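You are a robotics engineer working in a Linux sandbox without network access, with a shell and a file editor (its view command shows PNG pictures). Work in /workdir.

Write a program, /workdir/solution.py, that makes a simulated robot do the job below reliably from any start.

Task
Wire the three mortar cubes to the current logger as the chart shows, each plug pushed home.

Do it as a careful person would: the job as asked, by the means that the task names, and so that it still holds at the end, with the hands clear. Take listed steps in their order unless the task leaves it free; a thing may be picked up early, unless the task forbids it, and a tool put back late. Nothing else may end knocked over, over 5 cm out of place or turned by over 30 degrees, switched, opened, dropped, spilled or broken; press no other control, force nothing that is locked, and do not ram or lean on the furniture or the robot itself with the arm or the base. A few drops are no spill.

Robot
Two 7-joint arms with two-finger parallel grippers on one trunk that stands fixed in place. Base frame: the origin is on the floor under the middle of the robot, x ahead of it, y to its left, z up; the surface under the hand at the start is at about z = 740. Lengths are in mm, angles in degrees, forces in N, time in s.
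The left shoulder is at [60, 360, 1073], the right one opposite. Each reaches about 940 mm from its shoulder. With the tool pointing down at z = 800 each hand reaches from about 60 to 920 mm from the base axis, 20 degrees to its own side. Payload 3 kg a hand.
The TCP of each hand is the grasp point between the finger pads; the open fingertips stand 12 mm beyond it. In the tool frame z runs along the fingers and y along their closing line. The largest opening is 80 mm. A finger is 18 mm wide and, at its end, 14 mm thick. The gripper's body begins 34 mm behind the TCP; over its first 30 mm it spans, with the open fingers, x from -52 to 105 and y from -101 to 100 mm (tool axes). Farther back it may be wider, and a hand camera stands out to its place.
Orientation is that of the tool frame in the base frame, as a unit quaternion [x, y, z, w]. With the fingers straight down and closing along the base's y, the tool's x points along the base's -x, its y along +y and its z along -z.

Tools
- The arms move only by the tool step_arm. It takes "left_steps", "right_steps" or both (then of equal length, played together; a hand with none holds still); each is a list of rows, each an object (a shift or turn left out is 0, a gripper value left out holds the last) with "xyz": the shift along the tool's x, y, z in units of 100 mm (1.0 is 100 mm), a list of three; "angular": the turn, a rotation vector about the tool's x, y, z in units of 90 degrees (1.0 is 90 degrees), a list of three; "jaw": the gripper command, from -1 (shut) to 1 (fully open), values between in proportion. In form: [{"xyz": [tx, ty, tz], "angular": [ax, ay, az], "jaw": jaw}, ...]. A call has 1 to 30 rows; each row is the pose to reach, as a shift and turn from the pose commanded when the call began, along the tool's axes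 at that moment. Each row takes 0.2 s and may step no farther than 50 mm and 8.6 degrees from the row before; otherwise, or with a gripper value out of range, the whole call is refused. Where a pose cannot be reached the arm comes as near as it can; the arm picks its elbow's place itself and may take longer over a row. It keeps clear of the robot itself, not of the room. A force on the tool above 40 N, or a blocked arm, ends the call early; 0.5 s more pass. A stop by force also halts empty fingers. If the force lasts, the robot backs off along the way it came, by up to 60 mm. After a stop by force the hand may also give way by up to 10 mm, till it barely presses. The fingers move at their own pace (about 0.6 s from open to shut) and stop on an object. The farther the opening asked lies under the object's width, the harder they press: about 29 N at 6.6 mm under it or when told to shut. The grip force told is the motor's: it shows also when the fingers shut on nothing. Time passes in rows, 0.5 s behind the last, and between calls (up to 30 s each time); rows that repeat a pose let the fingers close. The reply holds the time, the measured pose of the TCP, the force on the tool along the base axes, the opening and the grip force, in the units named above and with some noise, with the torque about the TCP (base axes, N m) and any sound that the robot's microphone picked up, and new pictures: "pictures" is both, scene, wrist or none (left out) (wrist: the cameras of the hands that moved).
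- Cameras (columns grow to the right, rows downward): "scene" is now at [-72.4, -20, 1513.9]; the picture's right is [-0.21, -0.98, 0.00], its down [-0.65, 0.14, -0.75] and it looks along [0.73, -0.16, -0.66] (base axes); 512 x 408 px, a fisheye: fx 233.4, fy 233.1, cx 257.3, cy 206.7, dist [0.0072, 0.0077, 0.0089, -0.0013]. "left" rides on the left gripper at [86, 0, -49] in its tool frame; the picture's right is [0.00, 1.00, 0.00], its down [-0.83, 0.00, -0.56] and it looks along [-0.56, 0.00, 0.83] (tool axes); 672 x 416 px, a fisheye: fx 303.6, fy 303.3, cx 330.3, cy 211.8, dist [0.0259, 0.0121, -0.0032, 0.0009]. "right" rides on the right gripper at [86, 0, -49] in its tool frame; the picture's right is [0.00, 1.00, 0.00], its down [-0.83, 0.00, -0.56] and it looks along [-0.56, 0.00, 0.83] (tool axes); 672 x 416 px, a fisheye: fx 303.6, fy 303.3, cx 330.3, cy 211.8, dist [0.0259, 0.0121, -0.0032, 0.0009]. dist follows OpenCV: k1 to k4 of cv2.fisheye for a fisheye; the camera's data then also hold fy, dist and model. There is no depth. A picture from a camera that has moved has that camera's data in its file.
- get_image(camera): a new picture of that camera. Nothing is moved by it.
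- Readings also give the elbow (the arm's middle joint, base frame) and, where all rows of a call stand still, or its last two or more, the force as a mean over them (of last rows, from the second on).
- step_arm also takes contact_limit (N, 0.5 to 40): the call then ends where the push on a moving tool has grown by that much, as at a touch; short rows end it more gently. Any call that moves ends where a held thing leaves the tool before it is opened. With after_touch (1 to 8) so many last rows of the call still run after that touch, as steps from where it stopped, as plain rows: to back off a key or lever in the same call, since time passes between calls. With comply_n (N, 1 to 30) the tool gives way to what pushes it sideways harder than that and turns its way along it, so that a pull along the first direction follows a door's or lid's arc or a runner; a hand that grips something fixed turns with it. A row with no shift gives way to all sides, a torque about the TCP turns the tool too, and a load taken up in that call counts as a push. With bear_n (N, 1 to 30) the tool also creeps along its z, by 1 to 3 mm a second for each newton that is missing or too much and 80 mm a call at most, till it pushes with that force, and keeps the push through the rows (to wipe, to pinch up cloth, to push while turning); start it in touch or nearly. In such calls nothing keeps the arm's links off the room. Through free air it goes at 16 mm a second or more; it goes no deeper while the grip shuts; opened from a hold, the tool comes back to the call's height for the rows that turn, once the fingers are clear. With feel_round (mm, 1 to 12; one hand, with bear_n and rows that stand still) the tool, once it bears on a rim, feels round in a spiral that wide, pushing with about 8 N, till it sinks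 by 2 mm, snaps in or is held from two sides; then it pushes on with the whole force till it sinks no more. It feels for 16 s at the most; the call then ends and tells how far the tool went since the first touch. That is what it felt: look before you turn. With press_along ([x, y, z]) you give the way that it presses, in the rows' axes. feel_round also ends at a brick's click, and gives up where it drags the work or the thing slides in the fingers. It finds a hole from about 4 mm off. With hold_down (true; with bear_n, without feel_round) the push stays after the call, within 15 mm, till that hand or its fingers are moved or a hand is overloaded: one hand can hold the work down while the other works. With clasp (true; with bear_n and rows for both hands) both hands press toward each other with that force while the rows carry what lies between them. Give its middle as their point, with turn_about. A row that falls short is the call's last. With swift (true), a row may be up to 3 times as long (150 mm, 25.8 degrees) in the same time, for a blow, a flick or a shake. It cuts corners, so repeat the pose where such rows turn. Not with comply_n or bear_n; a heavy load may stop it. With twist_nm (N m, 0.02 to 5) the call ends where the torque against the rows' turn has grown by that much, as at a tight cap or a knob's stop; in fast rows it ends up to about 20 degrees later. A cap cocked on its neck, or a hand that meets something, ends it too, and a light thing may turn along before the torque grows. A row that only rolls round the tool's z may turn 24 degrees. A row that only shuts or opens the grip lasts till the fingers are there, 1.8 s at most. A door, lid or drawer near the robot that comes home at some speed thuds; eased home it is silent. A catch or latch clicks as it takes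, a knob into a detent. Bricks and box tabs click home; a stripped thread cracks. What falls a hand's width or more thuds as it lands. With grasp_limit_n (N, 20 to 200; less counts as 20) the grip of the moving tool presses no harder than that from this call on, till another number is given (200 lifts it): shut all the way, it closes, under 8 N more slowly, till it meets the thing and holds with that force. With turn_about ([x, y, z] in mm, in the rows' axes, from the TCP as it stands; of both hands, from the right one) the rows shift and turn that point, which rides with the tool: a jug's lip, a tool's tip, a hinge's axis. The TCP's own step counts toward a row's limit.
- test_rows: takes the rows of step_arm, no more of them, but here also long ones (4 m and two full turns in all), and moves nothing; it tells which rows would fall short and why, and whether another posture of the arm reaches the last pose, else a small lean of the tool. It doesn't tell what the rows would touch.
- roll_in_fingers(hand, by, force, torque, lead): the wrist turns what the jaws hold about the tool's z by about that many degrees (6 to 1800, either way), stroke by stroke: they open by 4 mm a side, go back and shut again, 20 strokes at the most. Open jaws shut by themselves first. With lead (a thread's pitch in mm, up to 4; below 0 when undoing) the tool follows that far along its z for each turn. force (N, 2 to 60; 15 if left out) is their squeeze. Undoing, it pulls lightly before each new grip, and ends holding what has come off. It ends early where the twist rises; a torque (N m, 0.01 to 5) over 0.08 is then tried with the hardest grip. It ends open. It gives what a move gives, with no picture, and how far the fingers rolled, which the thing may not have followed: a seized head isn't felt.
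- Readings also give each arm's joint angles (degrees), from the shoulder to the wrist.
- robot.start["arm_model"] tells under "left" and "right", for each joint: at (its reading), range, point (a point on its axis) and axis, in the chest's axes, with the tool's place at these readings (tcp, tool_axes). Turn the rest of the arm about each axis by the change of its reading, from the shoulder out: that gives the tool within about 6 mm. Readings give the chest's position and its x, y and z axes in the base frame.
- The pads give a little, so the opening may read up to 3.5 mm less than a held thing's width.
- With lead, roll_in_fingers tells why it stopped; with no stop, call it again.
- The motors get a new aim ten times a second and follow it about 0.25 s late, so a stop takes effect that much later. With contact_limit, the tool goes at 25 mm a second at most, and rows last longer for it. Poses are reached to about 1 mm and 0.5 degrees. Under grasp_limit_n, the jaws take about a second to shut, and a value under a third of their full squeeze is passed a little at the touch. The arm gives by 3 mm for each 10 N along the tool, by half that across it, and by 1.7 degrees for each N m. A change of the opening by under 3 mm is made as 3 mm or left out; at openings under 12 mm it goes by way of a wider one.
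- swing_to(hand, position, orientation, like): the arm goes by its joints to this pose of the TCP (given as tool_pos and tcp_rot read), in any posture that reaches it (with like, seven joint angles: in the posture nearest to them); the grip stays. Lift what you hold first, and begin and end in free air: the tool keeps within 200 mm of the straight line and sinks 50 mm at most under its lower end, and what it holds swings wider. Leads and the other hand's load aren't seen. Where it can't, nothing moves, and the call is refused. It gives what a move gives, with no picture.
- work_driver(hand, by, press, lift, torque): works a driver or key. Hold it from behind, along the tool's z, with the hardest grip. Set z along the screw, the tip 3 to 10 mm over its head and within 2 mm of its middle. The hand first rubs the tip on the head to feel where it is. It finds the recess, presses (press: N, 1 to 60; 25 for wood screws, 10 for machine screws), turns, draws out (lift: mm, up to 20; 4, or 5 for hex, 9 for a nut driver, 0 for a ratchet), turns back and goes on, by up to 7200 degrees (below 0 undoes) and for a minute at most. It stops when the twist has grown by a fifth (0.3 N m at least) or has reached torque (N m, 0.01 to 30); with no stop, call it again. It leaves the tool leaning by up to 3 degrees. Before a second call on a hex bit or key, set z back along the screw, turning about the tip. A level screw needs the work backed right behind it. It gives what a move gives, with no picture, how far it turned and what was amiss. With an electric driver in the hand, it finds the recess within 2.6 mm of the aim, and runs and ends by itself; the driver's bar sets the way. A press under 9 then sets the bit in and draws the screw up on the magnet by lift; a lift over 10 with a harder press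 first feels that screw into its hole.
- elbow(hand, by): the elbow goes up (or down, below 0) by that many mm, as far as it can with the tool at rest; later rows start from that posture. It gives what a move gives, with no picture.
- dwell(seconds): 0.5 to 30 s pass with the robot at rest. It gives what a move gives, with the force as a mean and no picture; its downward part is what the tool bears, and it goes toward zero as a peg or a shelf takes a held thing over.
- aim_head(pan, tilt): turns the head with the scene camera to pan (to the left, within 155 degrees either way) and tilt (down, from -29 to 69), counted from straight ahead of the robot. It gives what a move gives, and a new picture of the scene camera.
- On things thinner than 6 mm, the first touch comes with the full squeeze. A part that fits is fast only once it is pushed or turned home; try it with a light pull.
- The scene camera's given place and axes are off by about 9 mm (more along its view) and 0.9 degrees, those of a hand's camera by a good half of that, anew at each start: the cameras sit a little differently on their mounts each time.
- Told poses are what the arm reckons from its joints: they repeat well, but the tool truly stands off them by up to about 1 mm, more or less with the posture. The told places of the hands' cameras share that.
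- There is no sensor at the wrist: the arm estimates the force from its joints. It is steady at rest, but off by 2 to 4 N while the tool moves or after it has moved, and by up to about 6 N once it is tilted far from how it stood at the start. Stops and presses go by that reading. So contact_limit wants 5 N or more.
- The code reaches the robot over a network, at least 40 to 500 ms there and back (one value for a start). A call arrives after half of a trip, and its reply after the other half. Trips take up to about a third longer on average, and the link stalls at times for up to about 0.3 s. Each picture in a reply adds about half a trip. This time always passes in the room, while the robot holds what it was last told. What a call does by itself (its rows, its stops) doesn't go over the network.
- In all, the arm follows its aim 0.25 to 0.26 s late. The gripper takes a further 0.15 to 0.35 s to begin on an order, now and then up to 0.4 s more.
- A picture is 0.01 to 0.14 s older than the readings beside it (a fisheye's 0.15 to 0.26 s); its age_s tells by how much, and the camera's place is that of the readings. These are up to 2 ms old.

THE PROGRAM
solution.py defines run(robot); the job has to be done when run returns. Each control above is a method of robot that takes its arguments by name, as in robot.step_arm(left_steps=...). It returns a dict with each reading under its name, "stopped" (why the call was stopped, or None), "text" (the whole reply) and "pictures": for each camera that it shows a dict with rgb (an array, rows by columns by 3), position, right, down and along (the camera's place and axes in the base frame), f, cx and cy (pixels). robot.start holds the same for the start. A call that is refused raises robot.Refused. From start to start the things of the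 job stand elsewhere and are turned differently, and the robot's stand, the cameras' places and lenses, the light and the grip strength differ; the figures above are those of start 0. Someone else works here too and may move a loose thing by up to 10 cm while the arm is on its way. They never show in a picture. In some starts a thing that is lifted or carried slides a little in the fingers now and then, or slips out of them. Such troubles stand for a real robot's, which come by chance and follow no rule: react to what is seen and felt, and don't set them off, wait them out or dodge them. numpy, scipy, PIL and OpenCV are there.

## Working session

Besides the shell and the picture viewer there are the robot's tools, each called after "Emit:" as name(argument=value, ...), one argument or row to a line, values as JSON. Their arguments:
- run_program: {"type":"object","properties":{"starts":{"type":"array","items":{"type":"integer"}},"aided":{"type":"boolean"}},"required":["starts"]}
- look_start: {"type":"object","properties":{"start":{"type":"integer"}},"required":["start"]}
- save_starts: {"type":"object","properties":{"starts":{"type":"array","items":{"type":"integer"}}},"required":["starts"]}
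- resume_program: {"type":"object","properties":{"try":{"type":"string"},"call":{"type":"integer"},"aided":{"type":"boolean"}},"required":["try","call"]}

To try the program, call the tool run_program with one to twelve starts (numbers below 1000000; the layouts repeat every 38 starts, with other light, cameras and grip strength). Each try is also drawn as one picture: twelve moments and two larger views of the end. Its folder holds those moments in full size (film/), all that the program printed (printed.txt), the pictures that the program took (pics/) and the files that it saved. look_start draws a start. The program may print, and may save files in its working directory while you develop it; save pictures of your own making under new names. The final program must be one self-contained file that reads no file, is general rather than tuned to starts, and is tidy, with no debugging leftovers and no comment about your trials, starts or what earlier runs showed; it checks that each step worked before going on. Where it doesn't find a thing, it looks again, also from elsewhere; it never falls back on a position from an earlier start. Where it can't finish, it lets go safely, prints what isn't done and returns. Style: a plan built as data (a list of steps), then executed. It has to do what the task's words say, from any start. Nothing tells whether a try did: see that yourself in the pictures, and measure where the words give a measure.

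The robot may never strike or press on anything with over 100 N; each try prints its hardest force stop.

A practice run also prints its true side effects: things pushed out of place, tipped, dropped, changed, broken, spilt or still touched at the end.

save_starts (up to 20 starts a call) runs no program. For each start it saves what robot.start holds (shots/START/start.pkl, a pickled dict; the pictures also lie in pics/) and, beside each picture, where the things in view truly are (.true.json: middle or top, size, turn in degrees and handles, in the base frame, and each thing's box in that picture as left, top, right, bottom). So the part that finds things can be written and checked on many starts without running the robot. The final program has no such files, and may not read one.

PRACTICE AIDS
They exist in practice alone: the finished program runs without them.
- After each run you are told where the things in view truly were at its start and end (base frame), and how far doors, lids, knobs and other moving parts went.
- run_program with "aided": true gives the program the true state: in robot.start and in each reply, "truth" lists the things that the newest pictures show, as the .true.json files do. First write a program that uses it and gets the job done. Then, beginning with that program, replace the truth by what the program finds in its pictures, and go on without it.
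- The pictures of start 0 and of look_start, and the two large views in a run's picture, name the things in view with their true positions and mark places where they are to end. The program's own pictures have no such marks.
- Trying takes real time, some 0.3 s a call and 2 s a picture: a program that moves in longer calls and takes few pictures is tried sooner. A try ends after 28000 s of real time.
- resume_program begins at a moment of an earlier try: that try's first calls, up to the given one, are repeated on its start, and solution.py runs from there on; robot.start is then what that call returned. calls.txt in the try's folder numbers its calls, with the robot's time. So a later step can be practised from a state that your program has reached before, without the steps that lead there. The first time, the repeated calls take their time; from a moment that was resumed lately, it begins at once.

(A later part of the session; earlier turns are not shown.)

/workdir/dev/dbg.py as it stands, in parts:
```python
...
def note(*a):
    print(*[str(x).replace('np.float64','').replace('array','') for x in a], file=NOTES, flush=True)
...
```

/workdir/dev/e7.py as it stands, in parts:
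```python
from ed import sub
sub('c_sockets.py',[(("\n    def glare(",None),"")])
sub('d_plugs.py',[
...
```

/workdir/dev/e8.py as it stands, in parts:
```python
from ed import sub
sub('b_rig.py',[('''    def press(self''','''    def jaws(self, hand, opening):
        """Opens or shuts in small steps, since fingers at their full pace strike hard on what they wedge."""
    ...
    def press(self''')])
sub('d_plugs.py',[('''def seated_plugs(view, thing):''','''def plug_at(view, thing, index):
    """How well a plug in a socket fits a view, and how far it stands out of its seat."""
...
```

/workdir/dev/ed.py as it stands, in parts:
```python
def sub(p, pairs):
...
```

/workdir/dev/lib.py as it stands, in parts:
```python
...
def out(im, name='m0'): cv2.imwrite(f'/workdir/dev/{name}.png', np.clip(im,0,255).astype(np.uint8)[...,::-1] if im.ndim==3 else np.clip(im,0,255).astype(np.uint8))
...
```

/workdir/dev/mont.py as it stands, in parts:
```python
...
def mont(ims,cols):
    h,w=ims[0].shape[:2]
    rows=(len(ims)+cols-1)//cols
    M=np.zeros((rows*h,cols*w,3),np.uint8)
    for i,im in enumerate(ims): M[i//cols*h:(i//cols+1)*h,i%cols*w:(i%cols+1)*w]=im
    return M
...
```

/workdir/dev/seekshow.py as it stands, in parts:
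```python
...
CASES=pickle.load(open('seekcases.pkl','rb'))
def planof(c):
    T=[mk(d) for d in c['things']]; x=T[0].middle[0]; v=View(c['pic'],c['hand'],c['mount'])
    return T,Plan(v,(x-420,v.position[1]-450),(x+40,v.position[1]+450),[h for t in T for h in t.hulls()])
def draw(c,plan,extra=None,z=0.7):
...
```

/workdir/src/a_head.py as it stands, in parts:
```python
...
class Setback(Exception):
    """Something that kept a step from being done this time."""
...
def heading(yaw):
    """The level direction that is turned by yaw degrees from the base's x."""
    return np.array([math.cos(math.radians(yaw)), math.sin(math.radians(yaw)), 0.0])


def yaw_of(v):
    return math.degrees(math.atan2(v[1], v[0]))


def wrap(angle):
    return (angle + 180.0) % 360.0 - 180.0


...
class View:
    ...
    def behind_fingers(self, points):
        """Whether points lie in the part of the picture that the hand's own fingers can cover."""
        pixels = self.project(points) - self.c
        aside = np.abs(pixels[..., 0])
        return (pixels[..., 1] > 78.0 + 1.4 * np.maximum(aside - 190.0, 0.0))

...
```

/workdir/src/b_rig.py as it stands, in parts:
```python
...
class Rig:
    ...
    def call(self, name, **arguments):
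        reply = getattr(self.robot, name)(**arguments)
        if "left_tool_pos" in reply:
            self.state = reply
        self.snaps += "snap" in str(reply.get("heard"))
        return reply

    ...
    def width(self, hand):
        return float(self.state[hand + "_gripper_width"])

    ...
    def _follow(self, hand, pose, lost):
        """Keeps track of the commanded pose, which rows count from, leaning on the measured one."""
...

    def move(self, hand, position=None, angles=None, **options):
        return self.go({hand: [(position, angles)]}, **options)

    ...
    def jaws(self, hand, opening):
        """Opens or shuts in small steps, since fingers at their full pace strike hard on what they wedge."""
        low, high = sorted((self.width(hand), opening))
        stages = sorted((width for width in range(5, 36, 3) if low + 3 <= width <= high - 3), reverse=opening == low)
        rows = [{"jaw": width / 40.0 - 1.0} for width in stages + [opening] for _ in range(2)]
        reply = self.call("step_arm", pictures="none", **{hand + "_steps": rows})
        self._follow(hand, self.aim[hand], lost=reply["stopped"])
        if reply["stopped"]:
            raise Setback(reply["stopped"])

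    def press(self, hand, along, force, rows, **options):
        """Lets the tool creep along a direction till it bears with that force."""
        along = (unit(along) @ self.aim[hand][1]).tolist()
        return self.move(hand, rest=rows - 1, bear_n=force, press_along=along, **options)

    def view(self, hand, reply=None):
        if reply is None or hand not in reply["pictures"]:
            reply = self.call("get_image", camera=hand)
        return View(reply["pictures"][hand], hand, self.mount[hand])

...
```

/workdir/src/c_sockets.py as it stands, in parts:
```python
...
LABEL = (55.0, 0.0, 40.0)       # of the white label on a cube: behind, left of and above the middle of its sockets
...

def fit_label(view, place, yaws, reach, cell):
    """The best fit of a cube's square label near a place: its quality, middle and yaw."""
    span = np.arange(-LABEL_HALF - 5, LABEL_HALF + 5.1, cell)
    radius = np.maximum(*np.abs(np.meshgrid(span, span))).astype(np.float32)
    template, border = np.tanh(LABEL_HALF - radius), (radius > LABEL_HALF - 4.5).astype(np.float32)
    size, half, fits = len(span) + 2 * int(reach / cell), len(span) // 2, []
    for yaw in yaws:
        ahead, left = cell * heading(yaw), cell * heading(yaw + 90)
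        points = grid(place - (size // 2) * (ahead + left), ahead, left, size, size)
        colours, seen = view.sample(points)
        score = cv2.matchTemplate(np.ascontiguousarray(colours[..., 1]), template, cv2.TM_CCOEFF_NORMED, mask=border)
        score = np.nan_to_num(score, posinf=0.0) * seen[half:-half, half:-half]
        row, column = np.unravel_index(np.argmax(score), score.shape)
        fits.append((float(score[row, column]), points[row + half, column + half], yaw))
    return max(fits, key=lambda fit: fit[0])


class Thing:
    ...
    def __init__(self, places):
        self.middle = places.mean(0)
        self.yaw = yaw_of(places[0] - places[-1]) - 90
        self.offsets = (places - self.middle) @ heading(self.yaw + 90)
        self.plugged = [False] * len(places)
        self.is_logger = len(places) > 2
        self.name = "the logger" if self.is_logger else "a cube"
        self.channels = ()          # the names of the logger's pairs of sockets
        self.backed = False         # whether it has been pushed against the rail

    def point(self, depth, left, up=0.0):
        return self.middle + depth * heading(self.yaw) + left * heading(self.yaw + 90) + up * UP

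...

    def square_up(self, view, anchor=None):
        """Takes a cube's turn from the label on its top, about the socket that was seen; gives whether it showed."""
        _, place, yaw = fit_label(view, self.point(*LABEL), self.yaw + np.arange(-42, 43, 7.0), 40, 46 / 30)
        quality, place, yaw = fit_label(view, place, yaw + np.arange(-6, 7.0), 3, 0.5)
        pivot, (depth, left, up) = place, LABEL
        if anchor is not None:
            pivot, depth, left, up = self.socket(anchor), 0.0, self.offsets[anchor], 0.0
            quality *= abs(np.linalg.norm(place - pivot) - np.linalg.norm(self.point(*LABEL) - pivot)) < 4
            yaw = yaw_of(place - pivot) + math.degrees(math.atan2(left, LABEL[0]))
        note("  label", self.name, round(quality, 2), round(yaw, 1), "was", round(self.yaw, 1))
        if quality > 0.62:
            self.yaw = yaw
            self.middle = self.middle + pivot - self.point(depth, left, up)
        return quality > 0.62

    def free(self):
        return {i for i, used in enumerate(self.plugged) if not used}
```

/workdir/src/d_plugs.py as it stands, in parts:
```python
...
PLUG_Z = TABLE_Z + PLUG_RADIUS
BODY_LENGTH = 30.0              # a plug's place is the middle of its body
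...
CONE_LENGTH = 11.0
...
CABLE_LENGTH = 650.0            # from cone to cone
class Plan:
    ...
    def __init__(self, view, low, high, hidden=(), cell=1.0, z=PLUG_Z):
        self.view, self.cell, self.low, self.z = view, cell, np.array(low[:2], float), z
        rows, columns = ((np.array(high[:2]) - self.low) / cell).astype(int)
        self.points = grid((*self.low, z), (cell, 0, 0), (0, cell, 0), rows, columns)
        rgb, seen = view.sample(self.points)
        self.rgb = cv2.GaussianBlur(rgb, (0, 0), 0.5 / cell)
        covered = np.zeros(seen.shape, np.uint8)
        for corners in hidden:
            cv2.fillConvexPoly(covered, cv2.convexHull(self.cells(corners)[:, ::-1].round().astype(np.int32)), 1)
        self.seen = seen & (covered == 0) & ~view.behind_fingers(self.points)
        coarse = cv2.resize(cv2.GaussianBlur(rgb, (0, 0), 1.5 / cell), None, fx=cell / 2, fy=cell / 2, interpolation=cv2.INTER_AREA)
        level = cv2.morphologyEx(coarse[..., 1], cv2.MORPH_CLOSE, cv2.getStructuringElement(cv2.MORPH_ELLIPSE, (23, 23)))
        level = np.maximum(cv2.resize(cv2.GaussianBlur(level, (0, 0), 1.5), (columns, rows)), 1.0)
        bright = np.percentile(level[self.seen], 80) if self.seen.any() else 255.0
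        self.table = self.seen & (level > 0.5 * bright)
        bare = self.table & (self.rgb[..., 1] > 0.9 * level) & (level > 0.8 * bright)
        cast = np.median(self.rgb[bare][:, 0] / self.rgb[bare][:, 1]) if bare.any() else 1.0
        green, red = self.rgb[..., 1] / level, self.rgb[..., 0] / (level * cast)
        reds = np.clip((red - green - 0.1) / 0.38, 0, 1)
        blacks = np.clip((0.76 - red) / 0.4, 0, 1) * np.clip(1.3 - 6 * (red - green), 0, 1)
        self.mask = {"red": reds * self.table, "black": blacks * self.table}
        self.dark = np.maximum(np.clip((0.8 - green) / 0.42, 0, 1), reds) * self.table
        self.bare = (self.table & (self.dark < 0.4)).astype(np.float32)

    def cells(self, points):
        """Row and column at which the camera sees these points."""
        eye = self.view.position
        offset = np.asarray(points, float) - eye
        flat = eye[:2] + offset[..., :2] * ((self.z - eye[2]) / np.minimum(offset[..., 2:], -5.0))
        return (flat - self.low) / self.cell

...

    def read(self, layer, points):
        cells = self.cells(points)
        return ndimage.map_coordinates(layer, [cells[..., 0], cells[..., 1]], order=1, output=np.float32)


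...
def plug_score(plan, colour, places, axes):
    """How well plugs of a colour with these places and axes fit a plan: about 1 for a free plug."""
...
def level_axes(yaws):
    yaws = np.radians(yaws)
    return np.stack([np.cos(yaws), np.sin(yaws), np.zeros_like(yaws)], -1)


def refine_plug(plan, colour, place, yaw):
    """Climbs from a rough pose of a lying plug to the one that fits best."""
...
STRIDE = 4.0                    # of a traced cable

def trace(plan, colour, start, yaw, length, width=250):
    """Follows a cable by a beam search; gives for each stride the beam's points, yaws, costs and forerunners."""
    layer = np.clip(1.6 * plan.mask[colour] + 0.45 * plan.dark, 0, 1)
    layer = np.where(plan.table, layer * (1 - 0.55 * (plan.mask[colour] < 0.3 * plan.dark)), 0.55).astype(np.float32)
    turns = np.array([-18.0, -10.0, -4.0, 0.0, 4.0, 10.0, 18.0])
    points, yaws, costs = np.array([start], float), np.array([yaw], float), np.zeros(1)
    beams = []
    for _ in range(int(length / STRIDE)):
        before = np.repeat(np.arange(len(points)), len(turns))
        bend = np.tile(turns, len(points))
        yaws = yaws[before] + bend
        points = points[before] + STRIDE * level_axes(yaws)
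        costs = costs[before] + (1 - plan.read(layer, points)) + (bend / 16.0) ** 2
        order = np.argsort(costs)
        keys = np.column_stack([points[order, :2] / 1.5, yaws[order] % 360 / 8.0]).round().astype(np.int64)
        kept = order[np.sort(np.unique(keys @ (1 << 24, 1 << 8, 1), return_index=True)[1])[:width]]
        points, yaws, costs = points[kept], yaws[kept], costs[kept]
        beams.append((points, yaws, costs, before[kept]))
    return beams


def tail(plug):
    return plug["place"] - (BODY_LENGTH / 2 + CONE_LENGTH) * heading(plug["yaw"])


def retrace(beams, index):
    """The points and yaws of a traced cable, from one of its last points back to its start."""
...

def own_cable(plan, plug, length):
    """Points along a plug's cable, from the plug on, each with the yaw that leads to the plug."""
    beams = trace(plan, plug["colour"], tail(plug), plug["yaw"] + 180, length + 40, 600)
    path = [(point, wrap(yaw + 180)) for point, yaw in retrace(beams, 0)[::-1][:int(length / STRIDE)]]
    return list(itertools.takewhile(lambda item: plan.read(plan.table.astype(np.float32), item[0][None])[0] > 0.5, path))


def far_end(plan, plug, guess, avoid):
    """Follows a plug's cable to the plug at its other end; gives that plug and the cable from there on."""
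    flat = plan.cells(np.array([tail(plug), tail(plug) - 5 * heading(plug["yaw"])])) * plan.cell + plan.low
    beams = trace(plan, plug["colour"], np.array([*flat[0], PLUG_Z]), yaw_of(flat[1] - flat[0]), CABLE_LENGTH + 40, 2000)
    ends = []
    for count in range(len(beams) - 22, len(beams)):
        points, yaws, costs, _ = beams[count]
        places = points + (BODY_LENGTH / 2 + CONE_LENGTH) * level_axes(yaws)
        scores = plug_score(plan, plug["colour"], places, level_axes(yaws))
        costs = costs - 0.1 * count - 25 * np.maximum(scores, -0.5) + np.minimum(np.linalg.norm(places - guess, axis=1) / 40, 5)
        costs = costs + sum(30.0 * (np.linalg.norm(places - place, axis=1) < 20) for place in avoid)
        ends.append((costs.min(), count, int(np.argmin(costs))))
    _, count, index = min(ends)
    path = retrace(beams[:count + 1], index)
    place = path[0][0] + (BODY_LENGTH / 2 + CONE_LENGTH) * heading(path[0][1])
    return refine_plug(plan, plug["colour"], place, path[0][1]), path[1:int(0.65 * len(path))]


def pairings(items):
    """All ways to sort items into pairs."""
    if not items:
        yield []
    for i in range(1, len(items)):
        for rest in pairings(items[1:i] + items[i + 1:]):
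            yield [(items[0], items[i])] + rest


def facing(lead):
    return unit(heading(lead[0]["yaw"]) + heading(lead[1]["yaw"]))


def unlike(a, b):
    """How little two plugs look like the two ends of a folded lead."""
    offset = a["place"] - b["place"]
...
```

View /workdir/dev/m0.png

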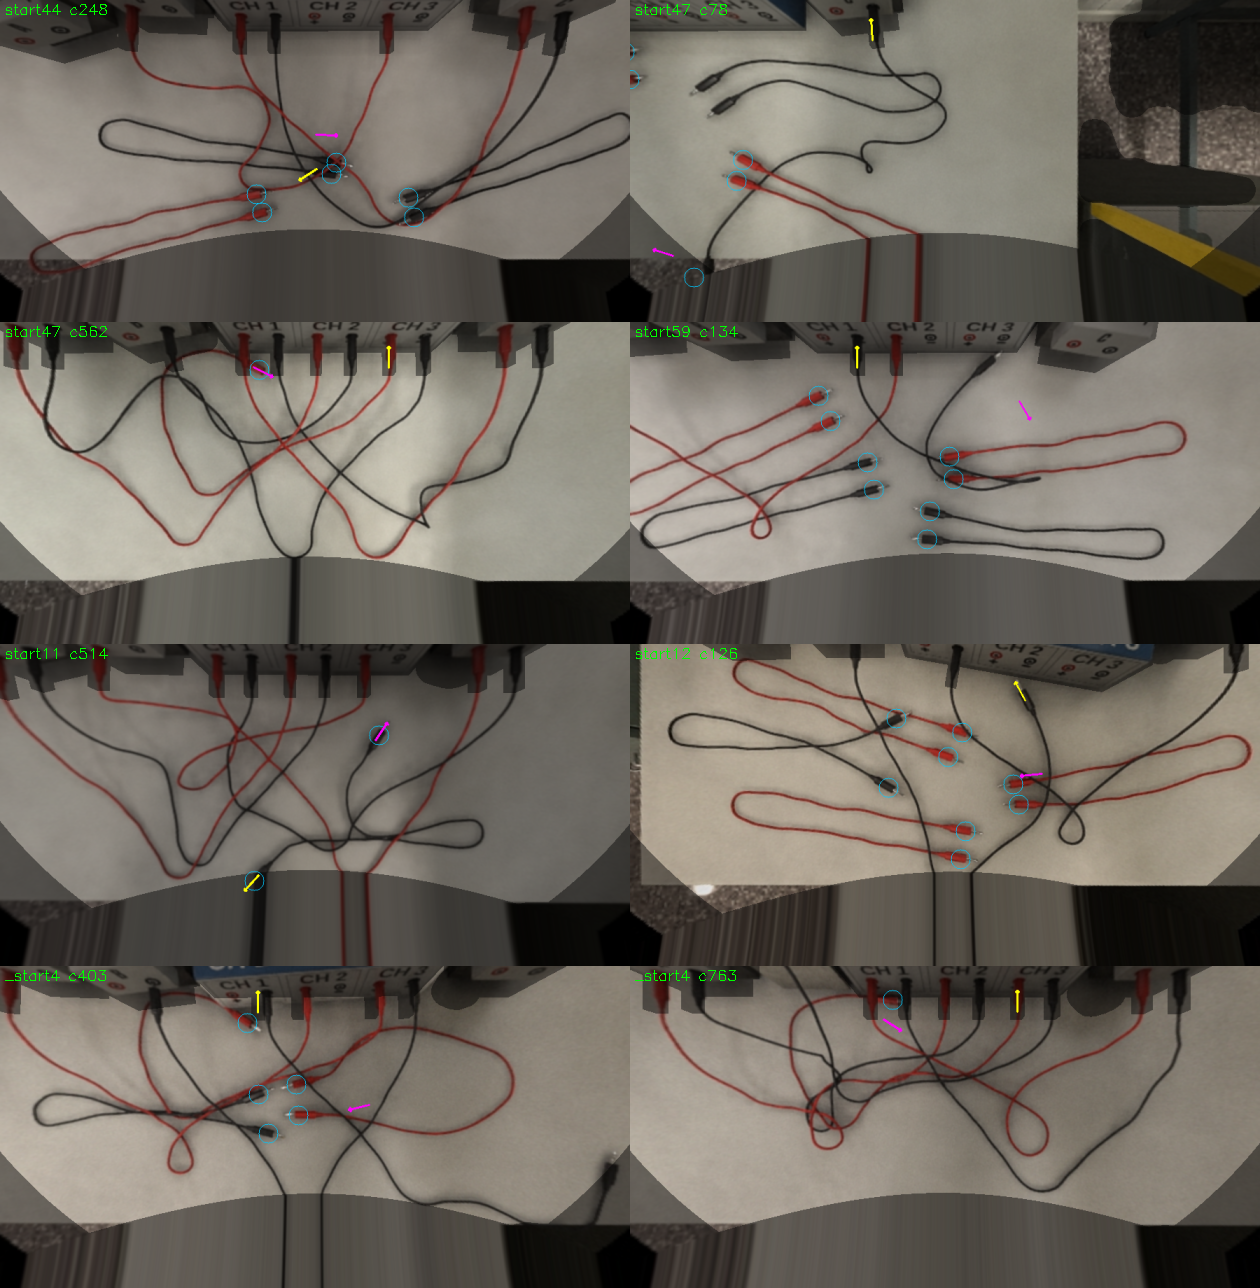

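```bash
cd /workdir/dev; cat ed.py; cat > e24.py <<'EOF'
from ed import sub
sub('b_rig.py',[
('''    def move(self, hand, position=None, angles=None, **options):''',
'''    def lower(self, hand, position, angles=None, **options):
        """Comes down among the things slowly enough to stop at a touch."""
        reply = self.move(hand, position, angles, step=18.0, contact_limit=12.0, **options)
        if reply["stopped"]:
            raise Setback("something was in a hand's way")
        return reply

    def move(self, hand, position=None, angles=None, **options):'''),
(('''        low, high = sorted((self.width(hand), opening))''','''    def press(self'''),
'''        for _ in range(3):
            low, high = sorted((self.width(hand), opening))
            stages = sorted((width for width in range(5, 36, 3) if low + 3 <= width <= high - 3), reverse=opening == low)
            rows = [{"jaw": width / 40.0 - 1.0} for width in stages + [opening] for _ in range(2)]
            stopped = self.call("step_arm", pictures="none", **{hand + "_steps": rows})["stopped"]
            self._follow(hand, self.aim[hand], lost=stopped)
            if not stopped:
                return
            note("  jaws stopped", stopped, self.width(hand))
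            if "force" in stopped and opening == low:
                break
        raise Setback(stopped)

'''),
])
sub('c_sockets.py',[
('''def fit_label(view, place, yaws, reach, cell):
    """The best fit of a cube's square label near a place: its quality, middle and yaw."""''',
'''def fit_label(view, place, yaws, reach, cell, others=()):
    """The best fit of a cube's square label near a place and away from others: its quality, middle and yaw."""'''),
('''        score = np.nan_to_num(score, posinf=0.0) * seen[half:-half, half:-half]
''','''        for other in others:
            seen &= np.linalg.norm(points - other, axis=-1) > 55
        score = np.nan_to_num(score, posinf=0.0) * seen[half:-half, half:-half]
'''),
('''    def square_up(self, view, anchor=None):''','''    def square_up(self, view, others, anchor=None):'''),
('''        _, place, yaw = fit_label(view, self.point(*LABEL), self.yaw + np.arange(-42, 43, 7.0), 40, 46 / 30)
''','''        labels = [other.point(*LABEL) for other in others if not other.is_logger]
        reach = 100 if anchor is None else 40
        _, place, yaw = fit_label(view, self.point(*LABEL), self.yaw + np.arange(-42, 43, 7.0), reach, 46 / 30, labels)
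'''),
('''        self.offsets = (places - self.middle) @ heading(self.yaw + 90)
''','''        self.first_middle, self.first_yaw = self.middle, self.yaw
        self.offsets = (places - self.middle) @ heading(self.yaw + 90)
'''),
('''    def free(self):
        return {i for i, used in enumerate(self.plugged) if not used}
''','''    def free(self):
        return {i for i, used in enumerate(self.plugged) if not used}

    def in_place(self):
        """Whether the leads have not drawn the thing out of its place or turned it askew."""
        return self.middle[0] > self.first_middle[0] - 30 and min(abs(self.yaw - self.first_yaw), 2 * abs(self.yaw)) < 20
'''),
])
sub('d_plugs.py',[
('''    def read(self, layer, points):''','''    def cable(self, colour):
        """How much each spot looks like a cable of a colour; one that does not show may be either."""
        own = self.mask[colour]
        layer = np.clip(1.6 * own + 0.45 * self.dark, 0, 1) * (1 - 0.55 * (own < 0.3 * self.dark))
        return np.where(self.table, layer, 0.55).astype(np.float32)

    def read(self, layer, points):'''),
(('''def trace(plan''','''    beams = []
    for _ in range(int(length'''),
'''def trace(plan, colour, points, yaws, costs, length, width):
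    """Follows cables from some starts by a beam search; gives each stride's points, yaws, costs and forerunners."""
    layer, turns = plan.cable(colour), np.array([-18.0, -10.0, -4.0, 0.0, 4.0, 10.0, 18.0])
    points, yaws, costs = (np.array(column, float) for column in (points, yaws, costs))
'''),
(('''def own_cable(''','''def pairings('''),
'''def own_cable(plan, plug, length):
    """Points along a plug's cable as far as it can be told, each with the yaw that leads to the plug."""
    beams = trace(plan, plug["colour"], [tail(plug)], [plug["yaw"] + 180], [0.0], length + 40, 600)
    path = [(point, wrap(yaw + 180)) for point, yaw in retrace(beams, 0)[::-1][:int(length / STRIDE)]]
    gaps = np.cumsum(plan.read(plan.cable(plug["colour"]), [point for point, _ in path]) < 0.6)
    return path[:np.sum(gaps < 30)]


def unlikelihood(plan, colour, places, yaws, guesses, avoid):
    """What speaks against plugs in these poses: how they fit the plan, and how far they lie from the guesses."""
    def distance(spots):
        return np.min([np.linalg.norm((places - spot)[:, :2], axis=1) for spot in spots] or [math.inf], 0)

    scores = plug_score(plan, colour, places, level_axes(yaws))
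    return np.minimum(distance(guesses) / 8, 15) - 25 * np.maximum(scores, -0.5) + 30 * (distance(avoid) < 14)


def seated_start(plan, thing, index):
    """Where the cable of a plug in a socket begins in a plan, which way it runs, and no cost."""
    points = np.array([thing.point(-BODY_LENGTH - CONE_LENGTH - back, thing.offsets[index]) for back in (0, 5)])
    flat = plan.cells(points) * plan.cell + plan.low
    return [(*flat[0], PLUG_Z)], [yaw_of(flat[1] - flat[0])], [0.0]


def loose_starts(plan, plug, avoid):
    """Where the cable of a plug that may be half hidden can begin, which way it then runs, and at what cost."""
    points = plan.points[::2, ::2][plan.dark[::2, ::2] > 0.6]
    points = np.vstack([points[np.linalg.norm(points - plug["seen_at"], axis=1) < 90], plug["seen_at"]])
    places, yaws = np.repeat(points, 36, 0), np.tile(np.arange(0.0, 360.0, 10.0), len(points))
    costs = unlikelihood(plan, plug["colour"], places, yaws, [plug["seen_at"]], avoid)
    return places - (BODY_LENGTH / 2 + CONE_LENGTH) * level_axes(yaws), yaws + 180, costs


def far_end(plan, colour, starts, guesses, avoid):
    """Follows a cable for its whole length to the plug at its other end; gives that plug and the cable from there."""
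    beams, ends = trace(plan, colour, *starts, CABLE_LENGTH + 40, 4000), []
    for count in range(len(beams) - 22, len(beams)):
        points, yaws, costs, _ = beams[count]
        places = points + (BODY_LENGTH / 2 + CONE_LENGTH) * level_axes(yaws)
        costs = costs - 0.1 * count + unlikelihood(plan, colour, places, yaws, guesses, avoid)
        ends.append((costs.min(), count, int(np.argmin(costs))))
    _, count, index = min(ends)
    path = retrace(beams[:count + 1], index)
    place = path[0][0] + (BODY_LENGTH / 2 + CONE_LENGTH) * heading(path[0][1])
    return refine_plug(plan, colour, place, path[0][1]), path[1:int(0.7 * len(path))]


'''),
])
EOF
python3 e24.py; cat > seektest.py <<'EOF'
from seekshow import *
ims=[]
for k in map(int,sys.argv[1:]):
    c=CASES[k]; T,plan=planof(c); i=c['idx']; t0=time.time()
    end=dict(c['last'][i]); end['seen_at']=end['place']; p=c['ends'][i^1]
    taken=[e['place'] for j,e in enumerate(c['ends']) if j not in(i,i^1) and e['seen'] and not e['socket'] and e['colour']==end['colour']]
    if p['socket']: starts=seated_start(plan,T[p['socket'][0]],p['socket'][1])
    else:
        p=dict(c['last'][i^1]); p['seen_at']=p['place']; starts=loose_starts(plan,p,taken)
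    plug,path=far_end(plan,end['colour'],starts,[end['place']],taken)
    tr=[np.linalg.norm(np.array(t['centre'])[:2]-plug['place'][:2]-9*heading(plug['yaw'])[:2]) for t in c['truth'] if t['name'].startswith(end['colour']) and t['centre'][2]<770]
    print(k,c['run'],c['call'],plug['place'],round(plug['yaw']),round(plug['score'],2),'err',round(min(tr+[999])),round(time.time()-t0,1))
    def extra(im,f):
        lay=plan.cable(end['colour'])
        for q,_ in path: cv2.circle(im,f(q),2,(0,255,0) if plan.read(lay,q[None])[0]>0.6 else (0,0,255),-1)
        cv2.circle(im,f(plug['place']),8,(0,255,0),2)
    ims.append(draw(c,plan,extra))
out(mont(ims[:8],2))
EOF
python3 seektest.py 0 9 11 17 18 19 27 28 $(seq 1 8) 10 $(seq 12 16) $(seq 20 26) 29 30
```

```text
def sub(p, pairs):
    p='/workdir/src/'+p; s=open(p).read()
    for a,b in pairs:
        if isinstance(a,tuple):
            i=s.index(a[0]); j=s.index(a[1],i) if a[1] else len(s); s=s[:i]+b+s[j:]
        else:
            assert s.count(a)==1,(p,a,s.count(a)); s=s.replace(a,b)
    open(p,'w').write(s)
0 023_start44 248 [473.2 -52.3 745.5] -100 0.35 err 16 2.5
9 023_start47 78 [360.8  -8.  745.5] 116 -1.5 err 20 1.9
11 023_start47 562 [686.7  76.4 745.5] -123 -0.02 err 1 2.0
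17 023_start59 134 [ 711.7 -385.3  745.5] -46 -1.5 err 449 1.8
18 017_start11 514 [ 689.9 -126.5  745.5] 116 -1.5 err 76 2.1
19 017_start12 126 [739.7 236.3 745.5] 4 0.1 err 99 2.1
27 017_start4 403 [ 377.9 -362.8  745.5] -134 -1.5 err 497 2.2
28 017_start4 763 [750.4 123.7 745.5] -93 0.39 err 1 2.1
1 023_start44 256 [474.6 -54.3 745.5] -96 0.39 err 15 2.5
2 023_start44 276 [ 695.7 -314.8  745.5] -102 -1.5 err 311 2.8
3 023_start44 298 [454.4 -60.  745.5] -96 0.36 err 2 2.5
4 023_start44 316 [472.5 -49.3 745.5] -104 0.2 err 19 2.4
5 023_start44 340 [ 695.6 -240.8  745.5] 88 -1.45 err 266 2.3
6 023_start44 353 [474.2 -52.8 745.5] -98 0.38 err 16 2.8
7 023_start44 392 [453.7 -56.4 745.5] -106 0.32 err 2 2.5
8 023_start47 55 [ 292.2 -580.4  745.5] -104 -1.5 err 616 2.1
10 023_start47 285 [563.8 -28.4 745.5] 113 -0.24 err 106 1.7
12 023_start47 590 [648.1 349.  745.5] 7 0.05 err 283 1.9
13 023_start47 608 [686.2  76.3 745.5] -118 -0.15 err 1 2.1
14 023_start47 626 [685.7  75.  745.5] -120 0.32 err 1 2.1
15 023_start47 653 [697.6 102.  745.5] -110 -0.07 err 29 2.0
16 023_start47 671 [685.9  76.1 745.5] -118 -0.14 err 1 2.0
20 017_start12 145 [739.6 263.3 745.5] 7 0.17 err 117 2.3
21 017_start12 164 [739.5 243.8 745.5] 6 0.14 err 103 1.9
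22 017_start12 183 [740.4 272.1 745.5] 8 0.2 err 124 2.1
23 017_start12 206 [739.9 218.6 745.5] 2 0.14 err 164 2.0
24 017_start12 562 [739.  241.3 745.5] 10 0.2 err 999 1.7
25 017_start12 600 [743.1 223.  745.5] 16 -0.13 err 999 1.9
26 017_start2 352 [ 627.4 -120.2  745.5] 140 0.53 err 118 1.9
29 017_start4 774 [750.4 124.1 745.5] -93 0.14 err 1 1.9
30 017_start4 940 [749.  404.  745.5] 45 -1.5 err 999 2.0
```

View /workdir/dev/m0.png

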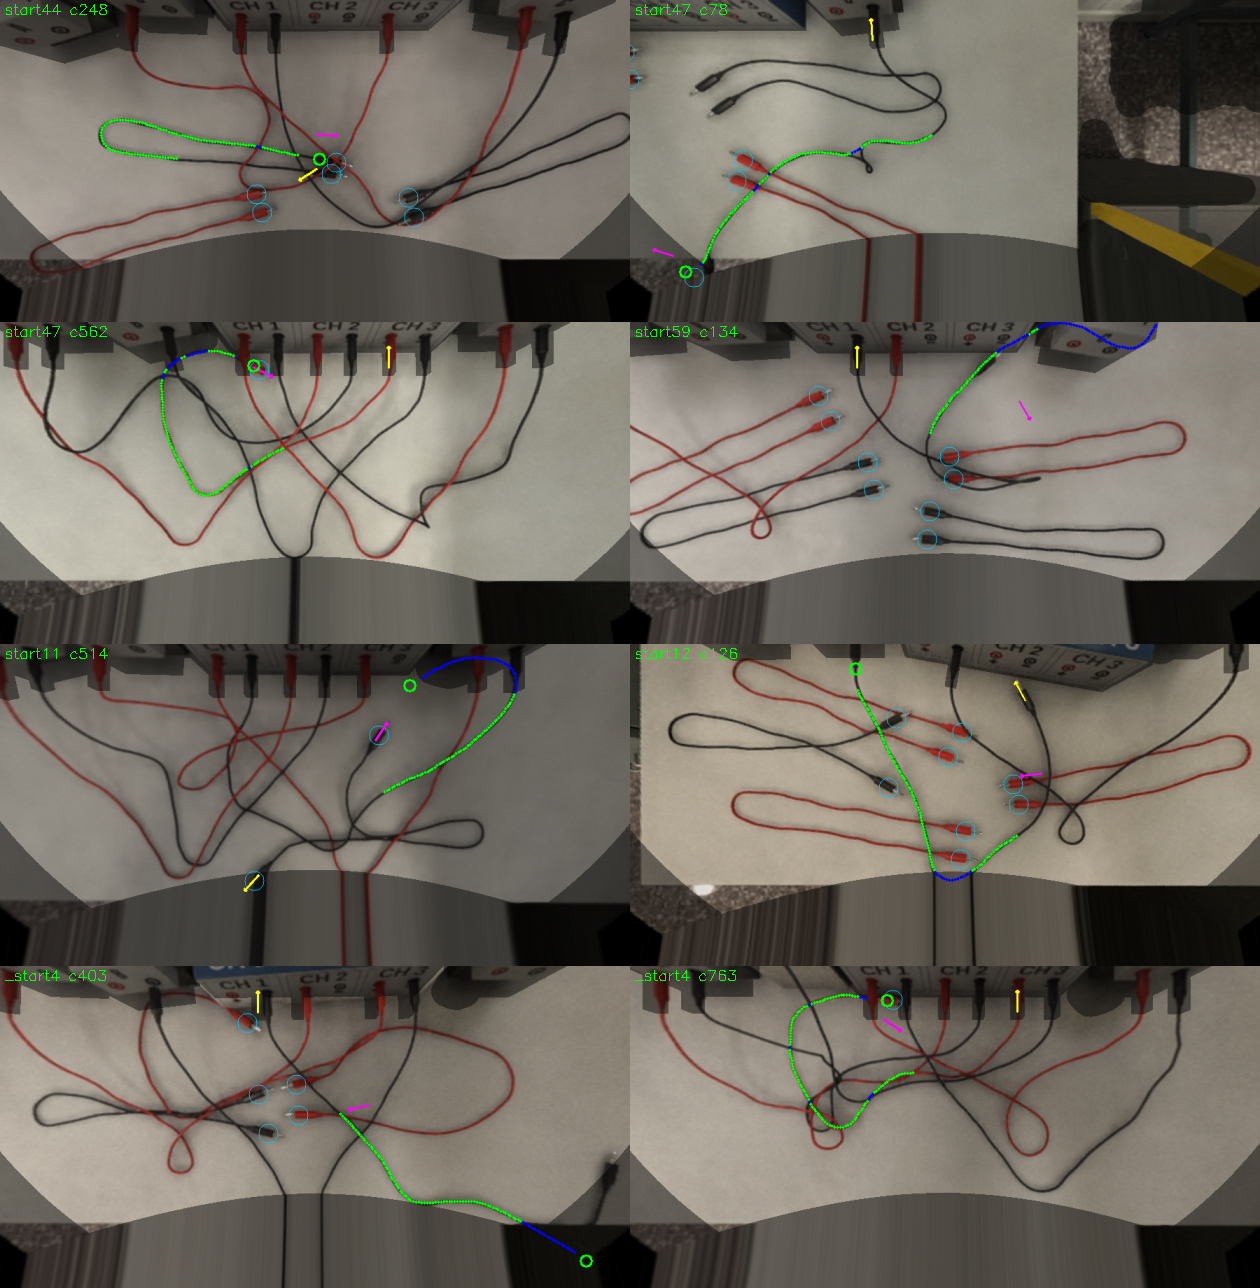

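```bash
cd /workdir/dev; cat > e25.py <<'EOF'
from ed import sub
sub('d_plugs.py',[
('''        self.seen = seen & (covered == 0) & ~view.behind_fingers(self.points)
''','''        self.covered = covered
        self.seen = seen & (covered == 0) & ~view.behind_fingers(self.points)
'''),
('''        """How much each spot looks like a cable of a colour; one that does not show may be either."""
        own = self.mask[colour]
''','''        """How much each spot looks like a cable of a colour; one that does not show may be, unless deep in a thing."""
        own, depth = self.mask[colour], self.cell * cv2.distanceTransform(self.covered, cv2.DIST_L2, 3)
'''),
('''np.where(self.table, layer, 0.55).astype''','''np.where(self.table, layer, 0.55 - depth / 40).astype'''),
])
EOF
python3 e25.py; python3 seektest.py 17 18 2 5 8 12 30 10 0 11 13 14 28 29; python3 - <<'EOF'
from seekshow import *
c=CASES[18]; T,plan=planof(c); e=c['last'][c['idx']]
print(refine_plug(plan,'black',e['place'],e['yaw']), e)
EOF
```

```text
17 023_start59 134 [ 520.9 -469.4  745.5] -96 -1.5 err 440 2.1
18 017_start11 514 [613.5 -78.3 745.5] -34 0.81 err 2 2.4
2 023_start44 276 [ 644.2 -361.9  745.5] -110 -1.5 err 293 3.1
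5 023_start44 340 [ 740.9 -448.5  745.5] -56 -1.5 err 417 2.5
8 023_start47 55 [ 284.2 -592.7  745.5] -116 -1.5 err 629 1.8
12 023_start47 590 [632.6 346.5 745.5] 18 -0.41 err 284 2.1
30 017_start4 940 [747.6 403.5 745.5] 50 -1.47 err 999 2.1
10 023_start47 285 [563.7 -28.4 745.5] 113 -0.24 err 106 1.8
0 023_start44 248 [473.3 -52.3 745.5] -100 0.35 err 16 2.8
11 023_start47 562 [572.4 346.4 745.5] 55 -0.8 err 304 1.9
13 023_start47 608 [686.2  76.  745.5] -117 -0.16 err 1 1.7
14 023_start47 626 [686.8  77.5 745.5] -122 0.35 err 2 1.8
28 017_start4 763 [750.8 123.7 745.5] -95 0.39 err 1 2.1
29 017_start4 774 [750.4 124.  745.5] -93 0.14 err 1 1.7
{'colour': 'black', 'place': array([613.4, -78.3, 745.5]), 'yaw': np.float64(-33.5), 'score': 0.8126285076141357} {'colour': 'black', 'place': array([612.3, -77.2, 745.5]), 'yaw': np.float64(-35.0), 'seen': True, 'score': np.float64(0.8008613142074734), 'socket': None}
```

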